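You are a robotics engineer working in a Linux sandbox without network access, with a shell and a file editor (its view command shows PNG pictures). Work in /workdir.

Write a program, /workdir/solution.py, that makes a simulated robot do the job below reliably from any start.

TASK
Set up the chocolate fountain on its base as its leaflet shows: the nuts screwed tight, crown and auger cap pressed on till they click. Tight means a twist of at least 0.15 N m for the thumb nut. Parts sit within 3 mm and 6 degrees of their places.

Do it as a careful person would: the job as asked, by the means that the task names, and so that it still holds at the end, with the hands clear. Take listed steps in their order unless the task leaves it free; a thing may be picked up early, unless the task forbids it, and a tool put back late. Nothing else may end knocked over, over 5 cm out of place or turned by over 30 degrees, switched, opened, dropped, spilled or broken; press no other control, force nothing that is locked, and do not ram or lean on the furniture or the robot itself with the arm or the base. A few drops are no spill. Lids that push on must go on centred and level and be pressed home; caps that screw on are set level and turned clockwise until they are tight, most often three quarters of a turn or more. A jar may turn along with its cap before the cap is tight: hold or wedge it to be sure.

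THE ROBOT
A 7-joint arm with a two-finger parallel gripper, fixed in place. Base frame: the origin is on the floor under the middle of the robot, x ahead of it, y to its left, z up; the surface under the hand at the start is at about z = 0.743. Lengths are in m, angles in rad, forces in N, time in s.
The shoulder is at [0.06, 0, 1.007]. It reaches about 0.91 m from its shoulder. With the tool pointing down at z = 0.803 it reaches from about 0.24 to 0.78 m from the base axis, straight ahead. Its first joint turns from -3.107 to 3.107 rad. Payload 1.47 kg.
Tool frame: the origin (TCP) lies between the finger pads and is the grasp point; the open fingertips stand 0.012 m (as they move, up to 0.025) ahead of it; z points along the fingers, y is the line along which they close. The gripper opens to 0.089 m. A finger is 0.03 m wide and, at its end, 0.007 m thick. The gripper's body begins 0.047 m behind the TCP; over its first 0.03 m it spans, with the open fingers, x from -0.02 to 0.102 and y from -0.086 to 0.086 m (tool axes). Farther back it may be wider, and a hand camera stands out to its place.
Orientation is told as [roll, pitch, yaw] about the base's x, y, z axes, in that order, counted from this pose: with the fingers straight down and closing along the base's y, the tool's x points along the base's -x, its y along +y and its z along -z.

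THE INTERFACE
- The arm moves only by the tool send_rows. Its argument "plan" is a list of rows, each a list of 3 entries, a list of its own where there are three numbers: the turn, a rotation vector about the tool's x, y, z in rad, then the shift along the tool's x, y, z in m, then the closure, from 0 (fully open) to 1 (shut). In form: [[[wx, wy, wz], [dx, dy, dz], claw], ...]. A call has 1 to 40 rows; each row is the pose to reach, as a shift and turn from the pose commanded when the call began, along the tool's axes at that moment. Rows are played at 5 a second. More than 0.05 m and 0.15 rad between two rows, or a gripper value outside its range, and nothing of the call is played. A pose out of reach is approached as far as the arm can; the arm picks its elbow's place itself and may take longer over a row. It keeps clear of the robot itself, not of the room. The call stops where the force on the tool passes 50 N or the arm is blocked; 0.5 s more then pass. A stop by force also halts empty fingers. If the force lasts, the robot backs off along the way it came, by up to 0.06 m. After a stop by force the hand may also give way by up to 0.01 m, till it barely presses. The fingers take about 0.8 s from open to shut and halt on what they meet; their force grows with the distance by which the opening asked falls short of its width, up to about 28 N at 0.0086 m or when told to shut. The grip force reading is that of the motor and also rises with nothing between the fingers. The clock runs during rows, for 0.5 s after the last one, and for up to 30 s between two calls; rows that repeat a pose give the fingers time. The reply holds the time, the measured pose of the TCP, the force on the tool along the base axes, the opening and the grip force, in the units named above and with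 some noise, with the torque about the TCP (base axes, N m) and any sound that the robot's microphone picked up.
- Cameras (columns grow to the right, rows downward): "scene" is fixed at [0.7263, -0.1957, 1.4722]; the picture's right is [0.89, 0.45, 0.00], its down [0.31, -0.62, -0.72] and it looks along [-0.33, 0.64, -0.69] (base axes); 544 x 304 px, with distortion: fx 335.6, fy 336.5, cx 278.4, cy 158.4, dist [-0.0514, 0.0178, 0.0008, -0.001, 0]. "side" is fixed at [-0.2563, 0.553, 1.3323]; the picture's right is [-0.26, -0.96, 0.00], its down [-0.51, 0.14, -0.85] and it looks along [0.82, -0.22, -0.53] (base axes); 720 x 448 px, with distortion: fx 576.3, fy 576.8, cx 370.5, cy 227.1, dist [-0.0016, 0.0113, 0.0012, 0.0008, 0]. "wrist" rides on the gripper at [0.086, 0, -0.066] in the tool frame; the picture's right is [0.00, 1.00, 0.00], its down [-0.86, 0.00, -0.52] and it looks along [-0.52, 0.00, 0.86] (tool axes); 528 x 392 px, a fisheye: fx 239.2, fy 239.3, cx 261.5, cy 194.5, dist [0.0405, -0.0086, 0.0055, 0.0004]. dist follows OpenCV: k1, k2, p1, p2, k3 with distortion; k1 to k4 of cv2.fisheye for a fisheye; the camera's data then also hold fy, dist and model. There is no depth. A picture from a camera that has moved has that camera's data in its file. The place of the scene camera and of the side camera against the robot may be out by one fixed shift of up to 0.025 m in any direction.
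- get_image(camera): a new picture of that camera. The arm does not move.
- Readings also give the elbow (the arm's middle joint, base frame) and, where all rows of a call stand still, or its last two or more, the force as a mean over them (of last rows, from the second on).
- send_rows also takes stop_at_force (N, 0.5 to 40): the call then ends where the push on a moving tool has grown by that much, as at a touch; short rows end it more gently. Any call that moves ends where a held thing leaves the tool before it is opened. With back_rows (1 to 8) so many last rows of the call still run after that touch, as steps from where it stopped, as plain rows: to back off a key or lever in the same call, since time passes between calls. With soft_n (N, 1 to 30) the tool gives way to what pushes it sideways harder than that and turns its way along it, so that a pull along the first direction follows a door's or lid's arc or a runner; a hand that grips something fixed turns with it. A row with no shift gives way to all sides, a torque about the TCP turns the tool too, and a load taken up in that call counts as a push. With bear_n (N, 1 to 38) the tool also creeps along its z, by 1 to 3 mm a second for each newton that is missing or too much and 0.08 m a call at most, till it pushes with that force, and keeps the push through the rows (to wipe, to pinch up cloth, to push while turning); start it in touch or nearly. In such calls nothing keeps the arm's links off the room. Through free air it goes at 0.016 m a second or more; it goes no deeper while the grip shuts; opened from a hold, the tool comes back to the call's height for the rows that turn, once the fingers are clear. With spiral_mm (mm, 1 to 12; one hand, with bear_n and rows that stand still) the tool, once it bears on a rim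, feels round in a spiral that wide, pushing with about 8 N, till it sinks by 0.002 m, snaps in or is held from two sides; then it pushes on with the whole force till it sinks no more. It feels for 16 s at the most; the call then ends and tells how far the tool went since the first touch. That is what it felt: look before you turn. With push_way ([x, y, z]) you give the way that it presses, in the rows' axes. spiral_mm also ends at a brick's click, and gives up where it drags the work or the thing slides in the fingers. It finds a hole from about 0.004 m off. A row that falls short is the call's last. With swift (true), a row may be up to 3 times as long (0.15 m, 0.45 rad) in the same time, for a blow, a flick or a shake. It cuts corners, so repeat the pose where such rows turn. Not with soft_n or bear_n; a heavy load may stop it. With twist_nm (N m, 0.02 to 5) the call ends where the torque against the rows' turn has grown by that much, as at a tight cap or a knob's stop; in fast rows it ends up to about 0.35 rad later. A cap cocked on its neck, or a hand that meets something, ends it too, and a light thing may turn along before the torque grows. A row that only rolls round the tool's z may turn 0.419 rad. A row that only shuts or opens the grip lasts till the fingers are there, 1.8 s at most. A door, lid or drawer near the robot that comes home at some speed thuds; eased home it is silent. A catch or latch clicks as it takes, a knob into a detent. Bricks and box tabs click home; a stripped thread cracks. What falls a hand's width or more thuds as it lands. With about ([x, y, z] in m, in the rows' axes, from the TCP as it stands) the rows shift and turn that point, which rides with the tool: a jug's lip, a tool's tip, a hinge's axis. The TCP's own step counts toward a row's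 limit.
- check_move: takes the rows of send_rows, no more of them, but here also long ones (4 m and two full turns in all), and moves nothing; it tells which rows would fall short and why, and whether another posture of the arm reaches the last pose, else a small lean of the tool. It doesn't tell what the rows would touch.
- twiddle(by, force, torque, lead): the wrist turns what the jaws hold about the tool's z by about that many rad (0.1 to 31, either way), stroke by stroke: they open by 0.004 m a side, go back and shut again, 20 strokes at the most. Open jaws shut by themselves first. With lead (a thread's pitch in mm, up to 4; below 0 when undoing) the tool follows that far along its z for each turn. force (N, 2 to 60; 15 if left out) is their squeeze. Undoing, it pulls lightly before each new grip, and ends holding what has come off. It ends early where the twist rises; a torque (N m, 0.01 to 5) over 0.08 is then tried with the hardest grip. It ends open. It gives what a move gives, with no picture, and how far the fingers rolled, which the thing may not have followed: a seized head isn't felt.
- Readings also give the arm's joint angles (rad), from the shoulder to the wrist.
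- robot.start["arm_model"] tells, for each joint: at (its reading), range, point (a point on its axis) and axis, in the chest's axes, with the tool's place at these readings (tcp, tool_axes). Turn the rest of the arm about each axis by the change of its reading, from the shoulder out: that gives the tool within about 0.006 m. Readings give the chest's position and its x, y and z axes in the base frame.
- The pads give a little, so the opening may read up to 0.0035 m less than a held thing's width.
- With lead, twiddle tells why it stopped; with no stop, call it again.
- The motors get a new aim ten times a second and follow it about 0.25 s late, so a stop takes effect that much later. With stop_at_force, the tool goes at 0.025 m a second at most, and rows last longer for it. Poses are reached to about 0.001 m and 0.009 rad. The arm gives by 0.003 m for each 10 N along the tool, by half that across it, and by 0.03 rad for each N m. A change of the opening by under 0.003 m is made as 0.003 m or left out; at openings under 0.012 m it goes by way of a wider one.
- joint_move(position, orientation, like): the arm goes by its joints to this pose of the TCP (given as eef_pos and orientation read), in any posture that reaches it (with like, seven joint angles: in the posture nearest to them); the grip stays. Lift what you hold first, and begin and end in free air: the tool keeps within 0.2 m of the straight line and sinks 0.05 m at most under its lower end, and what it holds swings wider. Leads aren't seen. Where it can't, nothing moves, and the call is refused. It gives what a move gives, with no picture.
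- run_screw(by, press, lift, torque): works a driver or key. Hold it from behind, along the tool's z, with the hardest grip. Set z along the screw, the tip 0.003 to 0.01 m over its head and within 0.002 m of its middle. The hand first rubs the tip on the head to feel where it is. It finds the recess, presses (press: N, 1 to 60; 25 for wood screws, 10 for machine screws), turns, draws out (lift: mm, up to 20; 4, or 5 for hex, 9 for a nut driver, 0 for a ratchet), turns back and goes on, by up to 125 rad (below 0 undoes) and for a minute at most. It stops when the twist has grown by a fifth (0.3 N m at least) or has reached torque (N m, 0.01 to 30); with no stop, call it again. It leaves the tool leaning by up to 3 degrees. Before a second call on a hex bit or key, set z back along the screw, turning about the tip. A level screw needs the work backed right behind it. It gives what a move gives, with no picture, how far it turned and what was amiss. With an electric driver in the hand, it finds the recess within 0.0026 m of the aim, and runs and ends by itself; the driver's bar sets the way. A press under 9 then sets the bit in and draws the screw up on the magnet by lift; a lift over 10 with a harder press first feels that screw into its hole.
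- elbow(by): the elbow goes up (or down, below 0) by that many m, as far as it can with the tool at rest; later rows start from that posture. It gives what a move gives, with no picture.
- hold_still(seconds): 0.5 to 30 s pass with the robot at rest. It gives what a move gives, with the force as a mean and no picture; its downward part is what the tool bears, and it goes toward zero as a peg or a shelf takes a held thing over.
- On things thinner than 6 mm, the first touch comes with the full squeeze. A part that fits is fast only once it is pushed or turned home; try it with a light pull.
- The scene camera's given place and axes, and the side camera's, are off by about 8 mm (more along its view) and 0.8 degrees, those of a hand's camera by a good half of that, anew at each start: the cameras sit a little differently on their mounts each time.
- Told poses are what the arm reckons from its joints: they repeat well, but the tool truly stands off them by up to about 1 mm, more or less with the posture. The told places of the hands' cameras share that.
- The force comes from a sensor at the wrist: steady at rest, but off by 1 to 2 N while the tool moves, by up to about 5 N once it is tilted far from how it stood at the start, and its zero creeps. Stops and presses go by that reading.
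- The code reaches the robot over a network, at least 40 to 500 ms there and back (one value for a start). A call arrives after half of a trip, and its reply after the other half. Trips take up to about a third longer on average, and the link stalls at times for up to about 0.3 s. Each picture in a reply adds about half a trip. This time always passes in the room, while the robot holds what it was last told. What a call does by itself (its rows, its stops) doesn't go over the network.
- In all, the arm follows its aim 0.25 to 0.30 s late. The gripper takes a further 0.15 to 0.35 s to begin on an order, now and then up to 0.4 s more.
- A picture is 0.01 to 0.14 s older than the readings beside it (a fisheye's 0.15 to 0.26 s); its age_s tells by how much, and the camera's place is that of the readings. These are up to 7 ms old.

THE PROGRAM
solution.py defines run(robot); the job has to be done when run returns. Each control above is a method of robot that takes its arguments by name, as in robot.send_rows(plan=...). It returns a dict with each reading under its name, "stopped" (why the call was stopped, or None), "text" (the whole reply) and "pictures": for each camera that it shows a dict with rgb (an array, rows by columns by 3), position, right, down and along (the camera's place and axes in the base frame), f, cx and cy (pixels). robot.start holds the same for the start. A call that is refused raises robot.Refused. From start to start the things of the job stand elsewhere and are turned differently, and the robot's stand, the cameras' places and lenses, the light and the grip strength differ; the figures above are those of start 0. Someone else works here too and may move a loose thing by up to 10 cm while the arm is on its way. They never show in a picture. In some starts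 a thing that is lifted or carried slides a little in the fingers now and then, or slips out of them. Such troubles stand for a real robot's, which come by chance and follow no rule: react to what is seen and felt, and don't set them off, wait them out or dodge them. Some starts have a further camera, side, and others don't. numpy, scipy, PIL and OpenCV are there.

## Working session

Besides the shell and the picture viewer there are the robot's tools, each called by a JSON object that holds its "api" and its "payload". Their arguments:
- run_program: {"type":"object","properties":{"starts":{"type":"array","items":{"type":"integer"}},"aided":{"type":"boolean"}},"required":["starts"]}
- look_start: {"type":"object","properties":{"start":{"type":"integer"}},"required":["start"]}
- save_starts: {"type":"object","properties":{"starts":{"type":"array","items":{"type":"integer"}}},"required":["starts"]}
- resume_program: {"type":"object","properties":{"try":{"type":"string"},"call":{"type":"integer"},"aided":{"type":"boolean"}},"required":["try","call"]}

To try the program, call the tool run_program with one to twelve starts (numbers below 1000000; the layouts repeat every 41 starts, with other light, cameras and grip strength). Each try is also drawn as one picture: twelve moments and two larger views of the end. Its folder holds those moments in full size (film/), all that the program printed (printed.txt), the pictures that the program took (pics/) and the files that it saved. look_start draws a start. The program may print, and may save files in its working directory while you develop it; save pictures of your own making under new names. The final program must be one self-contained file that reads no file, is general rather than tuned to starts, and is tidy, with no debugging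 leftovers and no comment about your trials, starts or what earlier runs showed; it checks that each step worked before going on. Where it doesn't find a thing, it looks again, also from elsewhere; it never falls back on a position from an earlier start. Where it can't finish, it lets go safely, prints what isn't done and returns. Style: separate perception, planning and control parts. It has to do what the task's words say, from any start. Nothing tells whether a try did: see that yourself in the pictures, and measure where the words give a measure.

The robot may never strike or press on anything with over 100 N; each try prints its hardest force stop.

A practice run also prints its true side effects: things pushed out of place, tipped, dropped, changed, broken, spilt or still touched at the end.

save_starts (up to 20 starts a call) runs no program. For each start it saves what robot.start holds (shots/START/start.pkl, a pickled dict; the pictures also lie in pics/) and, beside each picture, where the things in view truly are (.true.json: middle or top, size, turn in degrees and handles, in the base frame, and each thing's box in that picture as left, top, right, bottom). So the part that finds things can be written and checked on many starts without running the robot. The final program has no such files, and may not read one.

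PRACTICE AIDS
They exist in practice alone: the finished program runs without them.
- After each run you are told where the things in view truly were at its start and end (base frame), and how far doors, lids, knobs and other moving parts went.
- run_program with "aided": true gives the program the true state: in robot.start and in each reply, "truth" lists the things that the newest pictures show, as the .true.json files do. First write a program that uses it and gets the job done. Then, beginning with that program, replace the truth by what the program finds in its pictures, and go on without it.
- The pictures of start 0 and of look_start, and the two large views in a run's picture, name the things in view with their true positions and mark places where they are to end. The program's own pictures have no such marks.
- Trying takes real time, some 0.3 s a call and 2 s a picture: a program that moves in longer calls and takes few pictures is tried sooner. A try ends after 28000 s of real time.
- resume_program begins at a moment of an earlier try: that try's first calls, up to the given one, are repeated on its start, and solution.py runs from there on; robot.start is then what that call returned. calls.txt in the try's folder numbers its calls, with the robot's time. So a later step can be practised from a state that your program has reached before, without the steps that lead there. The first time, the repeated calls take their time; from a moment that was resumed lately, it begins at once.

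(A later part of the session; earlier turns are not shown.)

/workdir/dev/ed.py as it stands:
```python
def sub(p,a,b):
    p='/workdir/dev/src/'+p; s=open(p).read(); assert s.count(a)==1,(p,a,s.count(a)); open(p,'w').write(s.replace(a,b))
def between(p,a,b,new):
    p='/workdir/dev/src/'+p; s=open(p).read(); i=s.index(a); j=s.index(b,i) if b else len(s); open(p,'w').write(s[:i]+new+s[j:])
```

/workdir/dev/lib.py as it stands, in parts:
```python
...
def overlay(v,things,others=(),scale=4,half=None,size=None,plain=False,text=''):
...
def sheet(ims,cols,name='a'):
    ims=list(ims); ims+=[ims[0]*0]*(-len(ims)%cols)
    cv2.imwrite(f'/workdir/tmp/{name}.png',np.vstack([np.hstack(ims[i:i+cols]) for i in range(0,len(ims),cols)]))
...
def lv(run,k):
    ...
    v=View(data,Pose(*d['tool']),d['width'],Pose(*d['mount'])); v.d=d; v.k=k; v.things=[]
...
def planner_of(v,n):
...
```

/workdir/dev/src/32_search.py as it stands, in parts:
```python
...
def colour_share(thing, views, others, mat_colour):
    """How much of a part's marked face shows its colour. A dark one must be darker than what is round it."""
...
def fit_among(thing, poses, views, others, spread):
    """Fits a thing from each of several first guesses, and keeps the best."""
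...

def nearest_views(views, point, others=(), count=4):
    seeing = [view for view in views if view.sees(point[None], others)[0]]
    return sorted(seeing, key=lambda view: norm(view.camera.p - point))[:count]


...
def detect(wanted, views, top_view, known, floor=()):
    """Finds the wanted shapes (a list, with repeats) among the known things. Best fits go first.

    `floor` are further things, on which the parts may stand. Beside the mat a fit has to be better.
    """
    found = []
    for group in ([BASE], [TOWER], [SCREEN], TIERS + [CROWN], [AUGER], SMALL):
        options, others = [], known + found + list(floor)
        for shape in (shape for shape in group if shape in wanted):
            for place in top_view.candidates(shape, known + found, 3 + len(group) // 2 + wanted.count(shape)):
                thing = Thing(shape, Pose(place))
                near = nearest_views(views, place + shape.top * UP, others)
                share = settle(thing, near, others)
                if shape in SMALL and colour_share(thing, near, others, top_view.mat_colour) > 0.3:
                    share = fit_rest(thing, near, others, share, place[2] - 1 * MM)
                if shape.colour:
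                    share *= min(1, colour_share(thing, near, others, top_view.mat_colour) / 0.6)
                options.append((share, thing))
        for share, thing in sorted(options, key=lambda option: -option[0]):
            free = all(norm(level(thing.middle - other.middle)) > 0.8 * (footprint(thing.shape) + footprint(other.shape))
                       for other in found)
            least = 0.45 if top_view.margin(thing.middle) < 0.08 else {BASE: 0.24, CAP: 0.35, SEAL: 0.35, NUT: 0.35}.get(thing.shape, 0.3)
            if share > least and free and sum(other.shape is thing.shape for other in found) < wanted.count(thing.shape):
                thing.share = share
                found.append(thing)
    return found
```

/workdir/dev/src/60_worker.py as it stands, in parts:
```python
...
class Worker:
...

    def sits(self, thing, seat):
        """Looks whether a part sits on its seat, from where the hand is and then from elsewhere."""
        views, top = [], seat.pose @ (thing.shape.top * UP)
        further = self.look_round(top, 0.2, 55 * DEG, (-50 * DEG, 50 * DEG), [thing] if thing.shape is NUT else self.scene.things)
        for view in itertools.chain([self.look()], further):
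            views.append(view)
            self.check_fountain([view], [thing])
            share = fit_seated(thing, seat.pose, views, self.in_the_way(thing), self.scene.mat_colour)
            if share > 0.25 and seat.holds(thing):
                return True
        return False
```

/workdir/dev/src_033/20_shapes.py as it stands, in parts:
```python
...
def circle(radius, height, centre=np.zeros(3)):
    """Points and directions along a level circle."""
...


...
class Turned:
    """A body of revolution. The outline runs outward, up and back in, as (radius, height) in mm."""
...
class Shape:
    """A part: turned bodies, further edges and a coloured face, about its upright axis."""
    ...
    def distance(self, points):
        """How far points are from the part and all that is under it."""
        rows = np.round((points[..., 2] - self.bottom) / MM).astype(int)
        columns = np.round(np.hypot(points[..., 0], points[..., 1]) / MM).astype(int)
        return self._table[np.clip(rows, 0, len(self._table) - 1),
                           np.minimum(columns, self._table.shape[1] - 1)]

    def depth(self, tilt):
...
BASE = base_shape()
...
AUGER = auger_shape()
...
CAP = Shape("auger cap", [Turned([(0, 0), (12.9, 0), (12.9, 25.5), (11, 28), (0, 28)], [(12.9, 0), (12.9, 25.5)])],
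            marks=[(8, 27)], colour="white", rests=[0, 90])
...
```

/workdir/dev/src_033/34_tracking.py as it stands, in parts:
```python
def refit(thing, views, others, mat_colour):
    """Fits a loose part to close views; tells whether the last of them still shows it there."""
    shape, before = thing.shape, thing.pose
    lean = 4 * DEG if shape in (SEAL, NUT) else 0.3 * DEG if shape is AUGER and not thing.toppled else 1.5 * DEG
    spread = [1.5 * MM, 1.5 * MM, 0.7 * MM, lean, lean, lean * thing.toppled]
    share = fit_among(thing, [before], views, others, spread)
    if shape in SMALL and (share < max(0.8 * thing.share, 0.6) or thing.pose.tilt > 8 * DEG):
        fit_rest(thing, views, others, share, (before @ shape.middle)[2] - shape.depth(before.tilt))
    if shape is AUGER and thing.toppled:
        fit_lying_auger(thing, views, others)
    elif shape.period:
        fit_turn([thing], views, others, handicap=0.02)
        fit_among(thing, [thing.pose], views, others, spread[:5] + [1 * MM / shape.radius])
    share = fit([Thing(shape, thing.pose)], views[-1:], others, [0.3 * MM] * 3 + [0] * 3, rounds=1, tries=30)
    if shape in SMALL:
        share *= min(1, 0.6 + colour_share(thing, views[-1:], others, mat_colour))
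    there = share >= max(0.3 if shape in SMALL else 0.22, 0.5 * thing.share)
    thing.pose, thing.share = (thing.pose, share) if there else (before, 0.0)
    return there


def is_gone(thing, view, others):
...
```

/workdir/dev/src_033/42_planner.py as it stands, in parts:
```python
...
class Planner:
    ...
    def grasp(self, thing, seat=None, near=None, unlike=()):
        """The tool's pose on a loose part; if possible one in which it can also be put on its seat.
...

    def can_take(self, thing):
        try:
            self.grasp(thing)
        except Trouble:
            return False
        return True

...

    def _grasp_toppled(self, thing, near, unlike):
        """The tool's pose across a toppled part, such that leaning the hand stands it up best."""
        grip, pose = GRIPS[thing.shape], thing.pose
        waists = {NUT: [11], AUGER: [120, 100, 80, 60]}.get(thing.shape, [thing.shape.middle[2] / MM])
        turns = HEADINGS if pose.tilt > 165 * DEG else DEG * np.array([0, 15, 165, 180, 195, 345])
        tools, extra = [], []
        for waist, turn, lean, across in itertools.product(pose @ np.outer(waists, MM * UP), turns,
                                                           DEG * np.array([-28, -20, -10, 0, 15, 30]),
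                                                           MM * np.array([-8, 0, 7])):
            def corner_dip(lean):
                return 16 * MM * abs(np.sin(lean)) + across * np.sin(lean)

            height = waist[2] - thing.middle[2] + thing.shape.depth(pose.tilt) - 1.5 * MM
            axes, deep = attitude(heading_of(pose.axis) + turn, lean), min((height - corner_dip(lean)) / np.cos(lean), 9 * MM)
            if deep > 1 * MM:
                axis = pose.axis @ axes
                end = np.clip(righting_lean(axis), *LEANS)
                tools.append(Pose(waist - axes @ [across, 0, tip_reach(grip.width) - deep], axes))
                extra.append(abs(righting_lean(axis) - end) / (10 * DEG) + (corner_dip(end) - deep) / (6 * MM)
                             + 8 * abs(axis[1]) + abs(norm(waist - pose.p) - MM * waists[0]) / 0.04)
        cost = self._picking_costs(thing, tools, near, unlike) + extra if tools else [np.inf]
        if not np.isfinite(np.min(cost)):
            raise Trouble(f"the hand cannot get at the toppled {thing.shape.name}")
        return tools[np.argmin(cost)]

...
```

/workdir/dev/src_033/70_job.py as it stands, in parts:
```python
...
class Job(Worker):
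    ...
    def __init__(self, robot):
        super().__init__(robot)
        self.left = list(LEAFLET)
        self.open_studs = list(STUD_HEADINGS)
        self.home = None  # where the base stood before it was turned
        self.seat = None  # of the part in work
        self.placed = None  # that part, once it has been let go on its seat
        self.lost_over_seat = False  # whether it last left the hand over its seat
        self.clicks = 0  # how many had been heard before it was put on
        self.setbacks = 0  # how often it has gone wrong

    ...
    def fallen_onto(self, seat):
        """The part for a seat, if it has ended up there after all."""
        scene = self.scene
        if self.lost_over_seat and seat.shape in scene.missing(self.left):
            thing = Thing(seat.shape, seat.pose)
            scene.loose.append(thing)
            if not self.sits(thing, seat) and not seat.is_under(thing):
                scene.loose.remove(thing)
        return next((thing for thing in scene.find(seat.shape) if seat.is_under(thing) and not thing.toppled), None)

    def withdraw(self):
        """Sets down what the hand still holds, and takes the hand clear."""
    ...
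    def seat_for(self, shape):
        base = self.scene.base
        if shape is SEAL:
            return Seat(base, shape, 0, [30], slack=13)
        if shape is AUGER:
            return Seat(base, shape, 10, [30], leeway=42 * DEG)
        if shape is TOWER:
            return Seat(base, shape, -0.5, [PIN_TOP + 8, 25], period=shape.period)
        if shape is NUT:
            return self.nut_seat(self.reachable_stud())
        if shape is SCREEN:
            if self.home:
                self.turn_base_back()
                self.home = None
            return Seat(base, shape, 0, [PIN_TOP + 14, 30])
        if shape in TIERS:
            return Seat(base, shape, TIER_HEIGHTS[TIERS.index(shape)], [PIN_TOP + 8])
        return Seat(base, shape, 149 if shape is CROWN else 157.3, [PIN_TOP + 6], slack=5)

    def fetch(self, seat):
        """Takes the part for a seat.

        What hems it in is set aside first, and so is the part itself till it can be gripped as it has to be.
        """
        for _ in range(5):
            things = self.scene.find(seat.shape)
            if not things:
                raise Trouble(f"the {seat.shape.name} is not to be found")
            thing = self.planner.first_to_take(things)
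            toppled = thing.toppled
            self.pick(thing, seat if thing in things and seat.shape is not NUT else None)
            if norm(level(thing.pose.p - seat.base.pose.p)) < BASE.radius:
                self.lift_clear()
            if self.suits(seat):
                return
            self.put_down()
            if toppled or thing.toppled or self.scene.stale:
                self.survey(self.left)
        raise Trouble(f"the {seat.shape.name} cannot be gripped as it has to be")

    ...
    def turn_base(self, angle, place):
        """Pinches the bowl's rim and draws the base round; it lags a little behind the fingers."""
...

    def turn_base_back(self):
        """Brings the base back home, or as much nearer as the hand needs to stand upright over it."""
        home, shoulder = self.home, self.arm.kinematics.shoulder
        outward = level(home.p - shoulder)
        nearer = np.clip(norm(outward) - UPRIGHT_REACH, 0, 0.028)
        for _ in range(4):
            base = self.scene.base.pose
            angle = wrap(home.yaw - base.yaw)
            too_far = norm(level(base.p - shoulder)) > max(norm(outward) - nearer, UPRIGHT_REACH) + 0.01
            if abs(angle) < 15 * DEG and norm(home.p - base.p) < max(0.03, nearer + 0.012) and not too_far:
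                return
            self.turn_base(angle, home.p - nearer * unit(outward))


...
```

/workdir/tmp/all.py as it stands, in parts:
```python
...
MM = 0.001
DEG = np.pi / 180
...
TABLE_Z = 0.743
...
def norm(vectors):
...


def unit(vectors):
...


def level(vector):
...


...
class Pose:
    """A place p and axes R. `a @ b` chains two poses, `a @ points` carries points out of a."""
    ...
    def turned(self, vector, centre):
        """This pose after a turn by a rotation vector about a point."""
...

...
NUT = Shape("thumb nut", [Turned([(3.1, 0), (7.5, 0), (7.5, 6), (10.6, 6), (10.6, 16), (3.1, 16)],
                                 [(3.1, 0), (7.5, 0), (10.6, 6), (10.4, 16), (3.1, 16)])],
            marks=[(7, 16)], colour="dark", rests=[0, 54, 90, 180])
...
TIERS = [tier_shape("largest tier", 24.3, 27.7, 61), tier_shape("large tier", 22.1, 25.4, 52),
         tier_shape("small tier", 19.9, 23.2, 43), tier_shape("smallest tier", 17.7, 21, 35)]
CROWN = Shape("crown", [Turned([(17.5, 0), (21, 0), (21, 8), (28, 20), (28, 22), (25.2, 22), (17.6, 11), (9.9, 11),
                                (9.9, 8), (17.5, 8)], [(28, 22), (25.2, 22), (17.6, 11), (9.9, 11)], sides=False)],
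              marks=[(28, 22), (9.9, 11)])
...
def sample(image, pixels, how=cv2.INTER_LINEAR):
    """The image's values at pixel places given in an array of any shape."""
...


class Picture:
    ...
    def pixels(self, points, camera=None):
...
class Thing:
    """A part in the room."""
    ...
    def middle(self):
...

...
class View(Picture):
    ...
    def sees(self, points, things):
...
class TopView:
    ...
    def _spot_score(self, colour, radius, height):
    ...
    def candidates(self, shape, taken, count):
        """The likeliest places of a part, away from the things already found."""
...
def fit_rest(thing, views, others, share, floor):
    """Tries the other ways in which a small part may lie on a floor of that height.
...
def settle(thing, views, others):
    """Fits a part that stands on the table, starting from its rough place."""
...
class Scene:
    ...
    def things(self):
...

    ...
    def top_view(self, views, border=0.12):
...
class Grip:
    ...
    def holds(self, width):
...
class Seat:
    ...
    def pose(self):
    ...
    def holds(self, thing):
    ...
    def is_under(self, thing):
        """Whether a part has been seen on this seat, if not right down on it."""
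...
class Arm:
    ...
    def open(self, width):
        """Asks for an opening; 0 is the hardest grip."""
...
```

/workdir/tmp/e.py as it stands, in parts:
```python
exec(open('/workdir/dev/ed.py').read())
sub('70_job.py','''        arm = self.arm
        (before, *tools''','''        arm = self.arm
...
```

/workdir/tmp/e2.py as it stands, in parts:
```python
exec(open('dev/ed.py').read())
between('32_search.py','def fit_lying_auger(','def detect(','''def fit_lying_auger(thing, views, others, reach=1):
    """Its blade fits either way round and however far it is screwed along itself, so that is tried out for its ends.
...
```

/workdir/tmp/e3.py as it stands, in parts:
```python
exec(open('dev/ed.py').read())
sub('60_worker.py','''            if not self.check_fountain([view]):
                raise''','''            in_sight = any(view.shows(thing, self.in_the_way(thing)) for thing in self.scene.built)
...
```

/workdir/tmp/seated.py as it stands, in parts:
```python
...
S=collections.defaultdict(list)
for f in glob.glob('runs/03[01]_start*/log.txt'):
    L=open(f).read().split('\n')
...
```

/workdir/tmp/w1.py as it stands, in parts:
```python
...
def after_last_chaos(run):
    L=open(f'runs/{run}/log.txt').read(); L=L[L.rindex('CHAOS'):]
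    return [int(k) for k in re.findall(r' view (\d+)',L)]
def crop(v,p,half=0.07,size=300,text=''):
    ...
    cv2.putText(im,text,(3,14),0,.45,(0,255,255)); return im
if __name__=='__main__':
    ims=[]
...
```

```bash
cd /workdir && W=150 dev/L 035_start218 | sed -n '/CHAOS/,$p' | grep -vE "come_down|fit_fountain|close_on|> survey|recover|> release|< put_down|lower_to" | head -50
```

```text
 475 1110.4 CHAOS ('large tier', 5) 12 of 16
 476 1112.3 TROUBLE bring the large tier left the fingers
 479 1117.2 > fit_next
 517 1195.2 < survey [<base [493.6 329.8 815.4] t0.0 y43.9 s0.61> <shaft seal [493.6 329.8 815.4] t0.0 s0.78> <auger [493.6 329.8 825.4] t0.0 y-47.
 517 1195.2 > fallen_onto seat[493.6 329.8 880.9]
 517 1195.2 > sits <large tier [493.6 329.8 880.9] t0.0 s0.00> seat[493.6 329.8 880.9]
 519 1209.9 = fit_seated <large tier [493.6 329.8 880.9] t0.0 s0.00> -> <large tier [493.7 328.4 880.9] t0.0 s0.00> 0.0000
 522 1216.4 = fit_seated <large tier [493.7 328.4 880.9] t0.0 s0.00> -> <large tier [493.6 329.8 880.8] t0.3 s0.21> 0.2097
 526 1230.9 = fit_seated <large tier [493.6 329.8 880.8] t0.3 s0.21> -> <large tier [493.9 329.3 880.8] t1.7 s0.21> 0.2095
 526 1230.9 < sits False cpu2
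 526 1230.9 < fallen_onto cpu2
 526 1230.9 TROUBLE fit_next the large tier is not to be found
 529 1236.3 > fit_next
 555 1299.7 > untangle
 557 1306.9 < untangle cpu0
 558 1311.7 > untangle
 560 1318.6 < untangle cpu0
 561 1323.3 > untangle
 563 1330.3 < untangle cpu0
 563 1330.3 TROUBLE travel the arm does not get there: None
 577 1362.1 < survey [<base [493.6 329.9 815.2] t0.0 y43.9 s0.61> <shaft seal [493.6 329.9 815.2] t0.0 s0.78> <auger [493.6 329.9 825.2] t0.0 y-47.
 577 1362.1 > fallen_onto seat[493.6 329.9 880.7]
 577 1362.1 > sits <large tier [493.6 329.9 880.7] t0.0 s0.00> seat[493.6 329.9 880.7]
 579 1374.9 = fit_seated <large tier [493.6 329.9 880.7] t0.0 s0.00> -> <large tier [493.4 329.3 881. ] t0.4 s0.30> 0.3008
 579 1374.9 < sits True cpu0
 579 1374.9 < fallen_onto <large tier [493.4 329.3 881. ] t0.4 s0.30> cpu0
 579 1374.9 > sits <large tier [493.4 329.3 881. ] t0.4 s0.30> seat[493.4 329.4 881. ]
 581 1376.5 = fit_seated <large tier [493.4 329.3 881. ] t0.4 s0.30> -> <large tier [493.4 329.2 881.7] t0.4 s0.30> 0.2962
 581 1376.5 < sits True cpu0
 581 1376.5 < fit_next DONE 9 cpu25
 581 1376.5 > fit_next
 581 1376.5 > pick <small tier [579.1 185.2 744. ] t0.2 s0.50> seat[493.4 329.2 909.1]
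 586 1390.9 = refit <small tier [579.1 185.2 744. ] t0.2 s0.50> -> <small tier [579.6 184.7 743.9] t1.3 s0.46> True
 589 1394.8 = refit <small tier [579.6 184.7 743.9] t1.3 s0.46> -> <small tier [580. 184.9 743.9] t1.7 s0.56> True
 591 1399.2 TROUBLE pick the fingers met something on their way to the small tier
 594 1404.1 > fit_next
 612 1441.3 < survey [<base [493.3 329. 815.2] t0.0 y43.9 s0.61> <shaft seal [493.3 329. 815.2] t0.0 s0.78> <auger [493.3 329. 825.2] t0.0 y-47.
 612 1441.3 > fallen_onto seat[493.3 329. 908.5]
 612 1441.3 < fallen_onto cpu0
 612 1441.3 > pick <small tier [578.1 186.3 742.8] t0.3 s0.59> seat[493.3 329. 908.5]
 615 1455.0 = refit <small tier [578.1 186.3 742.8] t0.3 s0.59> -> <small tier [579. 185.6 742.6] t0.5 s0.52> True
 618 1458.9 = refit <small tier [579. 185.6 742.6] t0.5 s0.52> -> <small tier [579.4 185.1 742.7] t1.8 s0.56> True
 620 1463.6 TROUBLE pick the fingers met something on their way to the small tier
 623 1468.3 > fit_next
 641 1503.3 < survey [<base [493.6 328.9 815. ] t0.0 y43.9 s0.61> <shaft seal [493.6 328.9 815. ] t0.0 s0.78> <auger [493.6 328.9 825. ] t0.0 y-47.
 641 1503.3 > fallen_onto seat[493.6 328.9 908.3]
 641 1503.3 < fallen_onto cpu0
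 641 1503.3 > pick <small tier [577.8 186.3 742.7] t0.2 s0.63> seat[493.6 328.9 908.3]
 644 1516.5 = refit <small tier [577.8 186.3 742.7] t0.2 s0.63> -> <small tier [578.4 186.3 743.1] t1.6 s0.61> True
 647 1520.3 = refit <small tier [578.4 186.3 743.1] t1.6 s0.61> -> <small tier [578.5 186.9 743.5] t2.7 s0.47> True
```

```bash
cd /workdir && W=170 dev/L 035_start206 | sed -n '/CHAOS (.auger cap/,$p' | grep -vE "come_down|fit_fountain|close_on|> survey|recover|> release|< put_down|fallen" | head -24; W=1500 dev/L 035_start215 | sed -n '/CHAOS/,$p' | grep -E "survey \[<|TROUBLE" | sed 's/survey.*auger cap[^>]*>//' | cut -c1-200| head -20;  W=1500 dev/L 035_start221 | sed -n '/CHAOS (.thumb nut., 9/,$p' | grep -E "survey \[<|TROUBLE|> pick|held" | sed 's/survey.*auger cap[^>]*>//' | cut -c1-170| head -30
```

```text
 933 2001.9 CHAOS ('auger cap', 1) 4 of 15
 934 2003.4 TROUBLE bring the auger cap left the fingers
 937 2008.2 > fit_next
 954 2038.2 < survey [<base [590. 394.3 814.7] t0.0 y43.4 s0.68> <shaft seal [590. 394.3 814.7] t0.0 s0.81> <auger [590. 394.3 824.7] t0.0 y-51.4 s0.57> <tower [590
 954 2038.2 > pick <auger cap [495. 128.6 742. ] t2.5 s0.75> seat[590. 394.3 972. ]
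 957 2051.2 = refit <auger cap [495. 128.6 742. ] t2.5 s0.75> -> <auger cap [495.8 128.8 742.1] t1.7 s0.86> True
 961 2056.3 = refit <auger cap [495.8 128.8 742.1] t1.7 s0.86> -> <auger cap [495.9 128.8 742.3] t2.1 s0.60> True
 967 2065.9 = fit_held <auger cap [495.7 128.8 781.9] t2.0 s0.60> -> <auger cap [495.6 129.1 781.8] t2.5 s0.78> 0.7839
 967 2065.9 > bring seat[590. 394.3 972. ]
 969 2071.7 > lower_to seat[590. 394.3 972. ] 0.0207
 969 2071.7 < lower_to h 20.6 cpu0
 973 2075.4 = fit_held <auger cap [590. 394.4 992.5] t0.1 s0.78> -> <auger cap [590.1 394.3 992.6] t0.1 s0.82> 0.8234
 974 2077.1 > lower_to seat[590.4 394.4 972.5] -0.0020 0.0070 [0.0]
1011 2125.1 TROUBLE lower_to the auger cap does not go down
1012 2126.8 > lift_clear
1013 2127.8 < lift_clear cpu0
1015 2129.0 = fit_held <auger cap [592.6 393.8 995.4] t0.3 s0.82> -> <auger cap [592.5 394. 995.5] t0.9 s0.80> 0.7987
1015 2129.0 > refind_fountain
1022 2141.4 < refind_fountain cpu3
1022 2141.4 > put_down
1026 2154.3 > fit_next
1026 2154.3 > pick <auger cap [491.6 209.1 742.1] t0.1 s0.80> seat[590.2 394. 971.8]
1029 2164.6 = refit <auger cap [491.6 209.1 742.1] t0.1 s0.80> -> <auger cap [491.1 209.9 742.2] t1.2 s0.92> True
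1032 2168.3 = refit <auger cap [491.1 209.9 742.2] t1.2 s0.92> -> <auger cap [490.8 209.9 742.5] t1.9 s0.84> True
 235 506.9 TROUBLE bring the thumb nut left the fingers
 277 601.6 <  <thumb nut [585.4 466.2 743. ] t4.0 s0.66>] mount [-0.7 -1.1 7.3 5.2 -0.1 -7. ] cpu41
 412 964.4 < ] mount [-0.7 -1.1 7.3 5.2 -0.1 -7. ] cpu38
 439 1066.6 TROUBLE fit_next the thumb nut is not to be found
 480 1154.3 < ] mount [-0.7 -1.1 7.3 5.2 -0.1 -7. ] cpu43
 480 1154.3 TROUBLE fit_next the thumb nut is not to be found
 517 1261.9 < ] mount [-0.7 -1.1 7.3 5.2 -0.1 -7. ] cpu46
 517 1261.9 TROUBLE fit_next the thumb nut is not to be found
 558 1382.7 < ] mount [-0.7 -1.1 7.3 5.2 -0.1 -7. ] cpu42
 558 1382.7 TROUBLE fit_next the thumb nut is not to be found
 577 1438.2 <  <thumb nut [583.5 423.1 822.2] t74.7 s0.56>] mount [-0.7 -1.1 7.3 5.2 -0.1 -7. ] cpu18
 594 1487.5 TROUBLE pick the hand cannot get at the toppled thumb nut
 631 1569.7 < ] mount [-0.7 -1.1 7.3 5.2 -0.1 -7. ] cpu42
 631 1569.7 TROUBLE fit_next the thumb nut is not to be found
 678 1699.2 < ] mount [-0.7 -1.1 7.3 5.2 -0.1 -7. ] cpu44
 678 1699.2 TROUBLE fit_next the thumb nut is not to be found
 425 938.0 TROUBLE bring the thumb nut left the fingers
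 461 1014.4 < ] mount [ 3.8 5.1 5.5 -6.6 1.8 6.1] cpu42
 461 1014.4 TROUBLE fit_next the thumb nut is not to be found
 501 1125.9 < ] mount [ 3.8 5.1 5.5 -6.6 1.8 6.1] cpu46
 501 1125.9 TROUBLE fit_next the thumb nut is not to be found
 541 1234.9 < ] mount [ 3.8 5.1 5.5 -6.6 1.8 6.1] cpu40
 541 1234.9 TROUBLE fit_next the thumb nut is not to be found
 580 1335.4 < ] mount [ 3.8 5.1 5.5 -6.6 1.8 6.1] cpu42
 580 1335.4 TROUBLE fit_next the thumb nut is not to be found
 621 1445.7 <  <thumb nut [599.8 359.7 811.9] t5.9 s0.50>] mount [ 3.8 5.1 5.5 -6.6 1.8 6.1] cpu44
 621 1445.7 > pick <crown [484.3 288.8 742.9] t0.4 s0.80> None
 633 1492.7 = fit_held <crown [485.1 289.1 782.5] t0.6 s0.64> -> <crown [485. 289.1 782.6] t0.6 s0.63> 0.6304
 638 1503.6 > pick <smallest tier [581.7 195.7 742.3] t0.5 s0.79> None
 651 1529.4 = fit_held <smallest tier [582.9 195.2 782.3] t1.2 s0.72> -> <smallest tier [582.7 195.2 782.5] t1.3 s0.67> 0.6653
 655 1538.0 > pick <crown [467.3 247.6 743.1] t0.1 s0.63> None
 668 1563.0 = fit_held <crown [466.9 247.7 782. ] t0.6 s0.65> -> <crown [466.8 247.6 782.2] t0.4 s0.60> 0.6025
 672 1570.9 > pick <crown [466.8 247.4 742.8] t0.0 s0.60> None
 685 1596.0 = fit_held <crown [466.4 247.5 782.4] t0.4 s0.64> -> <crown [466.4 247.4 782.3] t0.4 s0.63> 0.6345
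 690 1612.4 > pick <crown [466.7 247.8 743. ] t0.0 s0.63> None
 703 1637.0 = fit_held <crown [466.2 247.7 781.9] t0.9 s0.65> -> <crown [466.1 247.8 782.1] t0.9 s0.61> 0.6086
 707 1652.0 TROUBLE fit_next the thumb nut cannot be gripped as it has to be
 746 1736.6 < ] mount [ 3.8 5.1 5.5 -6.6 1.8 6.1] cpu45
 746 1736.6 TROUBLE fit_next the thumb nut is not to be found
```

```bash
cd /workdir && cat > tmp/w2.py <<'E'
exec(open('/workdir/tmp/w1.py').read().split("if __name__")[0])
ims=[]
run='035_start206'; ks=after_last_chaos(run); V=[lv(run,k) for k in ks[:12]]
for v in V:
    tr=[x for x in v.truth if x['name']=='auger cap']
    if tr:
        p=np.array(tr[0]['centre']); print(v.k,p,tr[0]['tilt'],round(norm(v.camera.p-p),2))
        if norm(v.camera.p-p)<.36: ims.append(crop(v,p,.025,200,'v%d'%v.k))
ims=ims[-6:]
run='035_start215'; ks=after_last_chaos(run); V=[lv(run,k) for k in ks[:12]]
for v in V:
    tr=[x for x in v.truth if x['name']=='thumb nut' and x['centre'][2]>.8]
    print(v.k,[(x['centre'],x['tilt']) for x in tr],v.built[0].pose.p)
    if tr and len(ims)<12: ims.append(crop(v,np.array(tr[0]['centre']),.04,200,'v%d'%v.k))
sheet(ims,6)
E
python3 tmp/w2.py | head -30
```

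```text
132 [0.5  0.13 0.76] 180 0.43
133 [0.5  0.13 0.76] 180 0.34
134 [0.5  0.13 0.76] 180 0.32
135 [0.5  0.13 0.76] 180 0.4
136 [0.5  0.13 0.76] 180 0.51
137 [0.5  0.13 0.76] 180 0.21
138 [0.5  0.13 0.76] 180 0.17
139 [0.5  0.13 0.8 ] 180 0.14
140 [0.59 0.39 1.01] 178 0.14
141 [0.59 0.39 1.01] 179 0.14
142 [0.46 0.41 0.99] 164 0.14
143 [0.57 0.26 0.99] 165 0.14
31 [([0.6, 0.36, 0.827], 0), ([0.587, 0.343, 0.828], 109)] [0.65 0.35 0.82]
32 [([0.6, 0.36, 0.827], 0), ([0.587, 0.343, 0.828], 109)] [0.65 0.35 0.82]
33 [([0.6, 0.36, 0.827], 0), ([0.587, 0.343, 0.828], 109)] [0.65 0.35 0.82]
34 [([0.6, 0.36, 0.827], 0), ([0.587, 0.343, 0.828], 109)] [0.65 0.35 0.82]
35 [([0.6, 0.36, 0.827], 0), ([0.587, 0.343, 0.828], 109)] [0.65 0.35 0.82]
36 [([0.6, 0.36, 0.827], 0), ([0.587, 0.343, 0.828], 109)] [0.65 0.35 0.82]
37 [([0.6, 0.36, 0.827], 0), ([0.587, 0.343, 0.828], 109)] [0.65 0.35 0.82]
38 [([0.6, 0.36, 0.827], 0), ([0.587, 0.343, 0.828], 109)] [0.65 0.35 0.82]
39 [([0.6, 0.36, 0.827], 0), ([0.587, 0.343, 0.828], 109)] [0.65 0.35 0.82]
40 [([0.6, 0.36, 0.827], 0), ([0.587, 0.343, 0.828], 109)] [0.65 0.35 0.82]
41 [([0.6, 0.36, 0.827], 0), ([0.587, 0.343, 0.828], 109)] [0.65 0.35 0.82]
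42 [([0.6, 0.36, 0.827], 0), ([0.587, 0.343, 0.828], 109)] [0.65 0.35 0.82]
```

View /workdir/tmp/a.png

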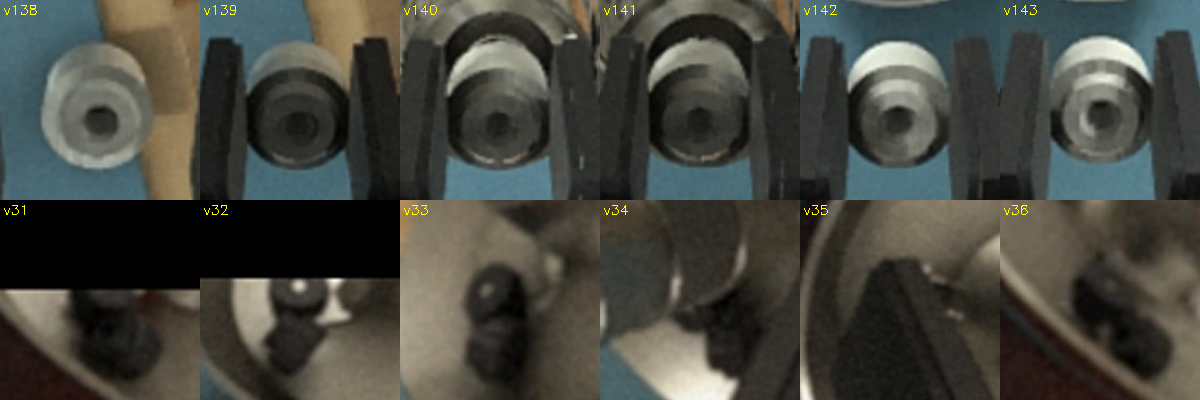

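```bash
cd /workdir && head -62 dev/tail.py | cut -c1-260; grep -n "" runs/035_start206/calls.txt | sed -n '930,940p' | cut -c1-140
```

```text
# ---------------------------------------------------------------- development only
import pickle, time, traceback, functools
_L=open('log.txt','w'); _S={'n':0,'t':0,'views':[],'truth':{},'depth':0,'job':None}
np.set_printoptions(suppress=True,linewidth=250,precision=1)
def _log(*a): print(f"{_S['n']:4d} {_S['t']:6.1f}",' '*_S['depth'],*a,file=_L,flush=True)
class _Robot:
    def __init__(s,r): s.r=r; s.start=r.start; s.Refused=r.Refused
    def __getattr__(s,name):
        def call(**k):
            _S['n']+=1
            try: rep=getattr(s.r,name)(**k)
            except s.r.Refused as e: _log('REFUSED',name,e); raise
            _S['t']=rep.get('time_s',_S['t'])
            if name!='get_image':
                extra=[l for l in rep['text'].split('\n') if l.startswith(('heard','stopped'))]
                _log('.',name[:4],len(k.get('plan',())),{a:b for a,b in k.items() if a in('stop_at_force','twist_nm')} or '',np.array(rep['eef_pos'])*1e3,'F',np.array(rep['wrist_force']),'T%.2f'%rep['torque'][2],'h%.1f'%(rep['orientation'][2]/DEG),'w %.1f g %.
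            else: _S['truth']=rep.get('truth')
            return rep
        return call
def _fmt(x):
    if isinstance(x,Thing): return f"<{x.shape.name} {x.pose.p*1e3} t{x.pose.tilt/DEG:.1f}"+(f" y{x.pose.yaw/DEG:.1f}" if x.shape.period else '')+f" s{getattr(x,'share',0):.2f}>"
    if isinstance(x,Seat): return f"seat{x.pose.p*1e3}"
    if isinstance(x,Shape): return x.name
    if isinstance(x,Pose): return f"P{x.p*1e3}h{(heading_of(x.R[:,1])+np.pi/2)/DEG:.0f}/{np.arccos(min(1,abs(x.R[2,2])))/DEG:.0f}"
    if isinstance(x,View): return f"v{x.index}"
    if isinstance(x,(list,tuple)): return '['+' '.join(map(_fmt,x[:15]))+']' if x and not isinstance(x[0],Pose) else '[..]'
    if isinstance(x,(float,np.floating)): return f"{x:.4f}"
    if isinstance(x,np.ndarray): return str(np.round(x,4).tolist())
    return '' if callable(x) else str(x)
def _wrap(cls,name,after=None):
    f=getattr(cls,name)
    @functools.wraps(f)
    def g(s,*a,**k):
        _log('>',name,*map(_fmt,a)); _S['depth']+=1; t=time.process_time()
        try: r=f(s,*a,**k)
        except Trouble as e:
            if not getattr(e,'told',0): _log('TROUBLE',name,e); e.told=1
            raise
        finally: _S['depth']-=1
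        _log('<',name,_fmt(r) if r is not None else '',after(s,*a) if after else '',f'cpu{time.process_time()-t:.0f}')
        return r
    setattr(cls,name,g)
_look=Worker.look
def _look2(s):
    v=_look(s); v.index=len(_S['views']); _S['views'].append(1)
    names={id(x):k for k,x in globals().items() if isinstance(x,Shape)}
    things=[(t.shape.name,t.pose.p,t.pose.R,'built' if t in s.scene.built else 'held' if t is s.held else 'loose') for t in s.scene.things+([s.held] if s.held else [])]
    pickle.dump(dict(rgb=v.rgb,focus=v.focus,centre=v.centre,bend=v.bend,tool=(v.tool.p,v.tool.R),width=v.width,mount=(s.mount.p,s.mount.R),things=things,truth=_S['truth'],call=_S['n'],mat=(s.scene.mat.p,s.scene.mat.R),mat_colour=s.scene.mat_colour),open(f'v{v
    _log('view',v.index); return v
Worker.look=_look2
def _wrapf(name,after):
    f=globals()[name]
    def g(*a,**k):
        pre=after(*a); r=f(*a,**k); _log('=',name,pre,'->',after(*a),_fmt(r)); return r
    globals()[name]=g
for _n in('refit','fit_held','fit_seated'): _wrapf(_n,lambda t,*a:_fmt(t))
_ig=is_gone
def is_gone(t,*a):
    r=_ig(t,*a)
    if r: _log('= GONE',_fmt(t))
930:930 1996.7 s hold_still
931:931 1996.9 s get_image
932:932 1999.7 s send_rows
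933:933 2001.9 s hold_still
934:934 2003.4 s send_rows
935:935 2005.0 s hold_still
936:936 2006.3 s send_rows
937:937 2008.2 s send_rows
938:938 2012.9 s send_rows
939:939 2014.2 s elbow
940:940 2015.3 s hold_still
```

```bash
cd /workdir && cat > tmp/e4.py <<'E'
exec(open('dev/ed.py').read())
sub('20_shapes.py','''        return self._table[np.clip(rows, 0, len(self._table) - 1),
                           np.minimum(columns, self._table.shape[1] - 1)]
''','''        distance = self._table[np.clip(rows, 0, len(self._table) - 1), np.minimum(columns, self._table.shape[1] - 1)]
        for stud in (body for body in self.bodies if body.at.any()):
            radius, top = stud.outline.max(0)
            distance = np.minimum(distance, np.maximum(norm(level(points - stud.at)) - radius - 1 * MM, points[..., 2] - top))
        return distance
''')
between('42_planner.py','    def can_take(','    def _grasp_toppled(','''    def can_take(self, thing, without=()):
        """Whether the hand can get at a part, or could if some other parts were gone."""
        loose = self.scene.loose
        self.scene.loose = [other for other in loose if other not in without]
        try:
            self.grasp(thing)
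        except Trouble:
            return False
        finally:
            self.scene.loose = loose
        return True

    def first_to_take(self, things):
        """One of the things that the hand can get at, else what hems the first one in: a neighbour or the base."""
        for thing in filter(self.can_take, things):
            return thing
        thing, base = things[0], self.scene.base
        near = [other for other in self.scene.loose if other not in things and norm(other.pose.p - thing.pose.p) < 0.2]
        if not self.can_take(thing, near):
            under_bowl = thing.middle[2] < base.pose.p[2] and norm(level(thing.middle - base.pose.p)) < BASE.radius + 0.04
            return base if under_bowl else thing

        def rank(other):
            gap = norm(other.pose.p - thing.pose.p) - other.shape.radius - 0.3 * other.shape.top
            return not self.can_take(thing, [other]), other.shape is AUGER, gap

        return min(filter(self.can_take, near), key=rank, default=thing)

''')
sub('70_job.py','''            toppled = thing.toppled
''','''            if thing is seat.base:
                self.slide_base_off(things[0])
                continue
            toppled = thing.toppled
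''')
sub('70_job.py','''                self.turn_base_back()
                self.home = None
''','''                self.turn_base_back()
''')
sub('70_job.py','''    def turn_base_back(self):''','''    def slide_base_off(self, thing):
        """Slides the base a little away from a part that has ended up under its bowl."""
        base = self.scene.base.pose
        self.home = self.home or base
        self.turn_base(0.0, self.home.p + 0.035 * unit(level(base.p - thing.middle)))

    def turn_base_back(self):''')
sub('70_job.py','where the base stood before it was turned','where the base stood before it was moved')
sub('32_search.py','''                       for other in found)
''','''                       for other in known + found)
''')
E
python3 tmp/e4.py; cat > tmp/c1.py <<'E'
exec(open('/workdir/tmp/w1.py').read().split("if __name__")[0])
CAP2=Shape("cap2", [Turned([(0, 0), (12.9, 0), (12.9, 25.5), (11, 28), (0, 28)], [(12.9, 0), (12.9, 25.5),(3.3,0),(9.2,0)])],marks=[(8, 27)], colour="white", rests=[0, 90])
def flipped(t): return t.pose.turned(np.pi*t.pose.R[:,0],t.middle)
def centre_ratio(t,v):
    a,b=(sample(v.rgb,v.pixels(t.pose@circle(r*MM,28*MM)[0])).mean() for r in (1.2,6.5)); return a/b
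run='035_start206'; ims=[]
for k in (133,134,137,138,144,145,146,147):
    v=lv(run,k); t=[t for t in v.things if t.shape is CAP and t.role=='loose']
    if not t:
        if k>135: continue
        t=[t for t in lv(run,137).things if t.shape is CAP]
    t=t[0]; o=[x for x in v.things if x.shape is not CAP]
    s=fit_among(t,[t.pose],[v],o,[1.5*MM]*2+[.7*MM,1.5*DEG,1.5*DEG,0]); f=Thing(CAP2,flipped(t)); s2=fit_among(f,[f.pose],[v],o,[1*MM]*2+[.7*MM,1.5*DEG,1.5*DEG,0])
    print(k,'%.2f %.2f ratio %.2f'%(s,s2,centre_ratio(t,v))); ims.append(overlay(v,[f],o,size=200))
sheet(ims,4)
rows=[]
for d in sorted(glob.glob('runs/03[01]_start*')+glob.glob('runs/028_start*')):
    run=d[5:]; L=open(d+'/log.txt').read()
    if '> pick <auger cap' not in L: continue
    L=L[L.index('> pick <auger cap'):]; out=[]
    for k in [int(k) for k in re.findall(r' view (\d+)',L)][:2]:
        v=lv(run,k); t=[t for t in v.loose if t.shape is CAP]
        if not t: continue
        t=t[0]; o=[x for x in v.things if x.shape is not CAP]
        s=fit_among(t,[t.pose],[v],o,[1.5*MM]*2+[.7*MM,1.5*DEG,1.5*DEG,0]); f=Thing(CAP2,flipped(t)); s2=fit_among(f,[f.pose],[v],o,[1*MM]*2+[.7*MM,1.5*DEG,1.5*DEG,0])
        out.append('%.2f/%.2f/%.2f'%(s,s2,centre_ratio(t,v)))
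    rows.append(run[-2:]+' '+' '.join(out))
print(' | '.join(rows))
E
python3 tmp/c1.py | head -30
```

```text
133 0.67 0.59 ratio 0.24
134 0.84 0.77 ratio 0.32
137 0.86 0.78 ratio 0.22
138 0.80 0.72 ratio 0.39
144 0.92 0.80 ratio 0.30
145 0.84 0.76 ratio 0.35
12 0.92/0.60/1.00 0.78/0.53/0.96 | 14 0.91/0.59/0.96 0.92/0.60/0.87 | 15 0.88/0.59/0.99 0.78/0.52/0.96 | 17 0.90/0.60/1.01 0.89/0.58/0.98 | 18 0.93/0.61/1.00 0.88/0.60/0.95 | 19 0.90/0.59/1.00 0.86/0.55/1.03 | 22 0.86/0.57/0.99 0.89/0.61/0.89 | 25 0.82/0.55/0.99 0.91/0.60/0.94 | 26 0.89/0.57/0.99 0.85/0.57/0.94 | 28 0.94/0.60/1.00 0.89/0.57/1.00 | t6 0.89/0.58/1.00 0.89/0.57/1.00 | 11 0.89/0.61/0.98 0.77/0.53/0.94 | 12 0.91/0.60/0.99 0.84/0.54/0.98 | 15 0.89/0.59/0.99 0.81/0.54/1.01 | 16 0.86/0.58/1.00 0.90/0.58/1.03 | 18 0.93/0.60/1.00 0.88/0.59/0.95 | 20 0.90/0.60/0.98 0.81/0.55/1.00 | 22 0.86/0.58/0.99 0.88/0.59/0.88 | 23 0.84/0.59/1.02 0.83/0.60/0.87 | 24 0.89/0.59/1.00 0.89/0.59/0.90 | 27 0.91/0.59/0.99 0.83/0.53/0.99 | 28 0.92/0.59/0.99 0.91/0.58/1.00 | 29 0.89/0.58/1.00 0.94/0.60/0.95 | 30 0.87/0.57/1.00 0.85/0.57/0.91 | 31 0.92/0.61/1.00 0.85/0.55/0.97 | 32 0.90/0.59/0.99 0.85/0.58/0.96 | 33 0.94/0.61/1.01 0.05/0.05/1.00 | 34 0.89/0.60/1.02 0.86/0.57/1.02 | 35 0.85/0.57/0.99 0.62/0.43/0.86 | 36 0.84/0.56/1.01 0.73/0.49/1.09 | 37 0.88/0.59/0.99 0.82/0.55/0.98 | 38 0.90/0.60/0.97 0.89/0.57/1.00 | 39 0.91/0.59/0.99 0.82/0.54/1.08 | 40 0.94/0.61/1.00 0.86/0.58/0.88
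```

View /workdir/tmp/a.png

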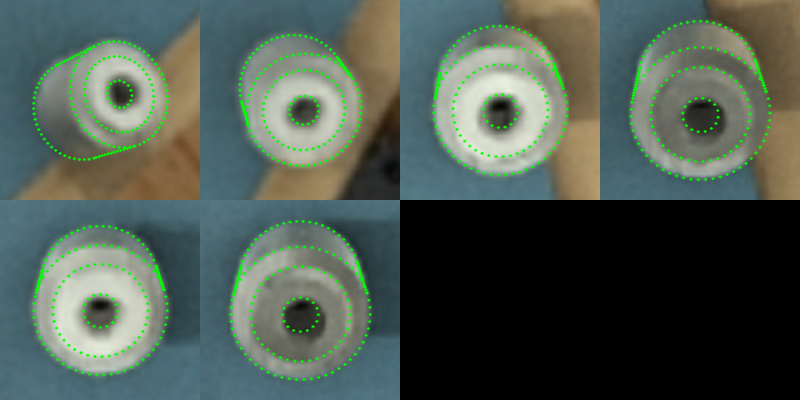

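```bash
cd /workdir && cat > tmp/e5.py <<'E'
exec(open('dev/ed.py').read())
sub('32_search.py','''def nearest_views(''','''def orient_cap(cap, views, others):
    """Turns a fitted cap end for end if it is seen to lie the other way: its lower end has a dark hole."""
    doubt = 0.0
    for view, (height, side) in itertools.product(views, ((CAP.top, 1), (0.0, -1))):
        facing = side * cap.pose.axis @ unit(view.camera.p - cap.middle)
        rings = [cap.pose @ circle(radius * MM, height)[0] for radius in (1.2, 6.5)]
        if facing > 0.3 and view.sees(np.concatenate(rings), others).all():
            inner, outer = (sample(view.rgb, view.pixels(ring)).mean() for ring in rings)
            doubt += facing * side * np.sign(0.62 * outer - inner)
    if doubt > 0:
        cap.pose = cap.pose.turned(np.pi * cap.pose.R[:, 0], cap.middle)


def nearest_views(''')
sub('32_search.py','''                    share *= min(1, colour_share(thing, near, others, top_view.mat_colour) / 0.6)
''','''                    share *= min(1, colour_share(thing, near, others, top_view.mat_colour) / 0.6)
                if shape is CAP:
                    orient_cap(thing, near, others)
''')
sub('34_tracking.py','''    thing.pose, thing.share = (thing.pose, share) if there else (before, 0.0)
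''','''    thing.pose, thing.share = (thing.pose, share) if there else (before, 0.0)
    if there and shape is CAP:
        orient_cap(thing, views, others)
''')
E
python3 tmp/e5.py; for n in "largest tier" "large tier" "small tier" "smallest tier" crown "crumb screen" tower "auger cap" "auger \[" "thumb nut" "shaft seal"; do echo -n "$n: "; cat runs/03[01]_start*/log.txt | grep -B1 "< sits True" | grep "fit_seated <$n" | awk '{printf "%.2f\n",$NF}' | sort -n | tr '\n' ' ' | cut -c1-150; echo; done | grep .
```

```text
largest tier: 0.54 0.58 0.65 0.65 0.65 0.67 0.68 0.69 0.70 0.71 0.71 0.72 0.74 0.74 0.76 0.76 0.77 0.77 0.78 0.79 0.80 0.81 0.83 
large tier: 0.50 0.57 0.59 0.59 0.60 0.60 0.60 0.63 0.64 0.65 0.66 0.66 0.68 0.68 0.69 0.70 0.71 0.75 0.76 0.76 0.77 0.78 0.79 
small tier: 0.58 0.60 0.60 0.65 0.65 0.65 0.65 0.66 0.66 0.67 0.67 0.67 0.68 0.69 0.70 0.70 0.71 0.74 0.75 0.76 0.76 0.78 0.81 
smallest tier: 0.56 0.56 0.57 0.58 0.58 0.61 0.62 0.64 0.64 0.66 0.67 0.67 0.68 0.69 0.69 0.70 0.71 0.72 0.72 0.73 0.74 0.76 0.76 
crown: 0.51 0.54 0.56 0.56 0.58 0.59 0.60 0.60 0.60 0.60 0.60 0.61 0.61 0.61 0.61 0.62 0.63 0.64 0.64 0.66 0.67 0.68 0.71 
crumb screen: 0.68 0.68 0.70 0.72 0.72 0.73 0.73 0.74 0.74 0.74 0.77 0.77 0.77 0.78 0.78 0.78 0.79 0.79 0.79 0.79 0.80 0.81 0.82 
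tower: 0.37 0.39 0.42 0.42 0.42 0.44 0.44 0.44 0.46 0.47 0.47 0.47 0.48 0.48 0.49 0.50 0.51 0.52 0.56 0.58 0.60 0.60 0.60 
auger cap: 0.86 0.87 0.87 0.88 0.89 0.89 0.90 0.90 0.90 0.91 0.91 0.92 0.92 0.92 0.93 0.93 0.94 0.94 0.94 0.95 0.95 0.95 0.95 
auger \[: 0.46 0.47 0.50 0.50 0.51 0.51 0.51 0.53 0.53 0.53 0.54 0.54 0.54 0.55 0.55 0.55 0.56 0.56 0.56 0.57 0.58 0.59 0.62 
thumb nut: 0.31 0.31 0.33 0.34 0.34 0.34 0.34 0.35 0.35 0.35 0.35 0.36 0.36 0.36 0.36 0.37 0.37 0.37 0.38 0.38 0.38 0.39 0.39 0.39 0.39 0.40 0.40 0.40 0.40 0.40 
shaft seal: 0.66 0.67 0.72 0.72 0.75 0.75 0.76 0.77 0.77 0.77 0.78 0.78 0.79 0.79 0.79 0.79 0.80 0.81 0.81 0.83 0.84 0.85 0.86 
```

```bash
cd /workdir && cat > tmp/e6.py <<'E'
exec(open('dev/ed.py').read())
sub('60_worker.py','''    def sits(self, thing, seat):
        """Looks whether a part sits on its seat, from where the hand is and then from elsewhere."""''','''    def sits(self, thing, seat, least=0.25):
        """Looks whether a part sits on its seat, from where the hand is and then from elsewhere.

        `least` is the share of its outline that has to be found.
        """''')
sub('60_worker.py','if share > 0.25 and seat.holds(thing):','if share > least and seat.holds(thing):')
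sub('70_job.py','''            thing = Thing(seat.shape, seat.pose)
            scene.loose.append(thing)
            if not self.sits(thing, seat) and not seat.is_under(thing):
                scene.loose.remove(thing)
''','''            thing = Thing(seat.shape, seat.pose)
            least = 0.45 if seat.shape in TIERS + [CROWN] else 0.3  # the tower's own rings look much like these
            scene.loose.append(thing)
            self.sits(thing, seat, least)
            if thing.share < least or not seat.is_under(thing):
                scene.loose.remove(thing)
''')
E
python3 tmp/e6.py; cat > tmp/n1.py <<'E'
exec(open('/workdir/tmp/w1.py').read().split("if __name__")[0])
def surveys(run):
    L=open(f'runs/{run}/log.txt').read(); L=L[L.rindex('CHAOS'):]
    return [[int(k) for k in re.findall(r' view (\d+)',s[:s.index('< survey')])] for s in L.split('> survey')[1:]]
if __name__=='__main__':
  run='035_start221'; p=np.array([0.537,0.35,0.754]); ims=[]
  for ks in surveys(run)[:2]:
    V=[lv(run,k) for k in ks]; w=lv(run,ks[-1]+1); K,sc,P=planner_of(V[-1],221)
    tv=sc.top_view(V); 
    sc_=tv._spot_score('dark',7*MM,16*MM); d=norm(level(tv.ground-p)); print('spot',sc_[d<.012].max(),[np.round(c*1e3) for c in tv.candidates(NUT,sc.built,6)])
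    t=Thing(NUT,Pose([*p[:2],TABLE_Z])); near=nearest_views(V,p,sc.built); s=settle(t,near,sc.built); print([v.k for v in near],s,colour_share(t,near,sc.built,sc.mat_colour))
    s=fit_rest(t,near,sc.built,s,TABLE_Z-MM); print(s,t.middle*1e3,t.pose.tilt/DEG,colour_share(t,near,sc.built,sc.mat_colour))
    for v in near:
        print(v.k,sample(v.rgb,v.pixels(t.middle[None]))/sc.mat_colour,sample(v.rgb,v.pixels(t.middle[None]+[0,.02,0]))/sc.mat_colour); ims.append(crop(v,p,.04,200))
  sheet([np.clip(i*2.0,0,255).astype(np.uint8) for i in ims],4)
E
python3 tmp/n1.py | head -30
```

```text
spot 0.5978638 [array([535., 347., 743.]), array([673.,  49., 743.]), array([783.,   4., 743.]), array([789.,  -8., 743.]), array([661.,  53., 743.]), array([906.,  38., 743.])]
[80, 74, 77, 73] 0.2803563406896282 0.912
0.3578058781578576 [536.36 348.4  753.27] 91.5081107701669 0.536
80 [[0.32 0.24 0.22]] [[0.6  0.59 0.58]]
74 [[0.4  0.29 0.25]] [[0.61 0.61 0.6 ]]
77 [[0.34 0.25 0.22]] [[0.42 0.45 0.44]]
73 [[0.39 0.29 0.25]] [[0.48 0.51 0.51]]
spot 0.6176009 [array([535., 347., 743.]), array([787.,  -4., 743.]), array([761., 519., 743.]), array([904.,  36., 743.]), array([735., -58., 743.]), array([787.,   9., 743.])]
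[90, 87, 88, 83] 0.3344444348123005 0.912
0.36939882032495963 [536.74 348.14 752.61] 91.05071966375557 0.456
90 [[0.4  0.3  0.26]] [[0.47 0.47 0.46]]
87 [[0.39 0.28 0.24]] [[0.45 0.48 0.47]]
88 [[0.32 0.25 0.22]] [[0.45 0.46 0.46]]
83 [[0.42 0.31 0.27]] [[0.55 0.56 0.55]]
```

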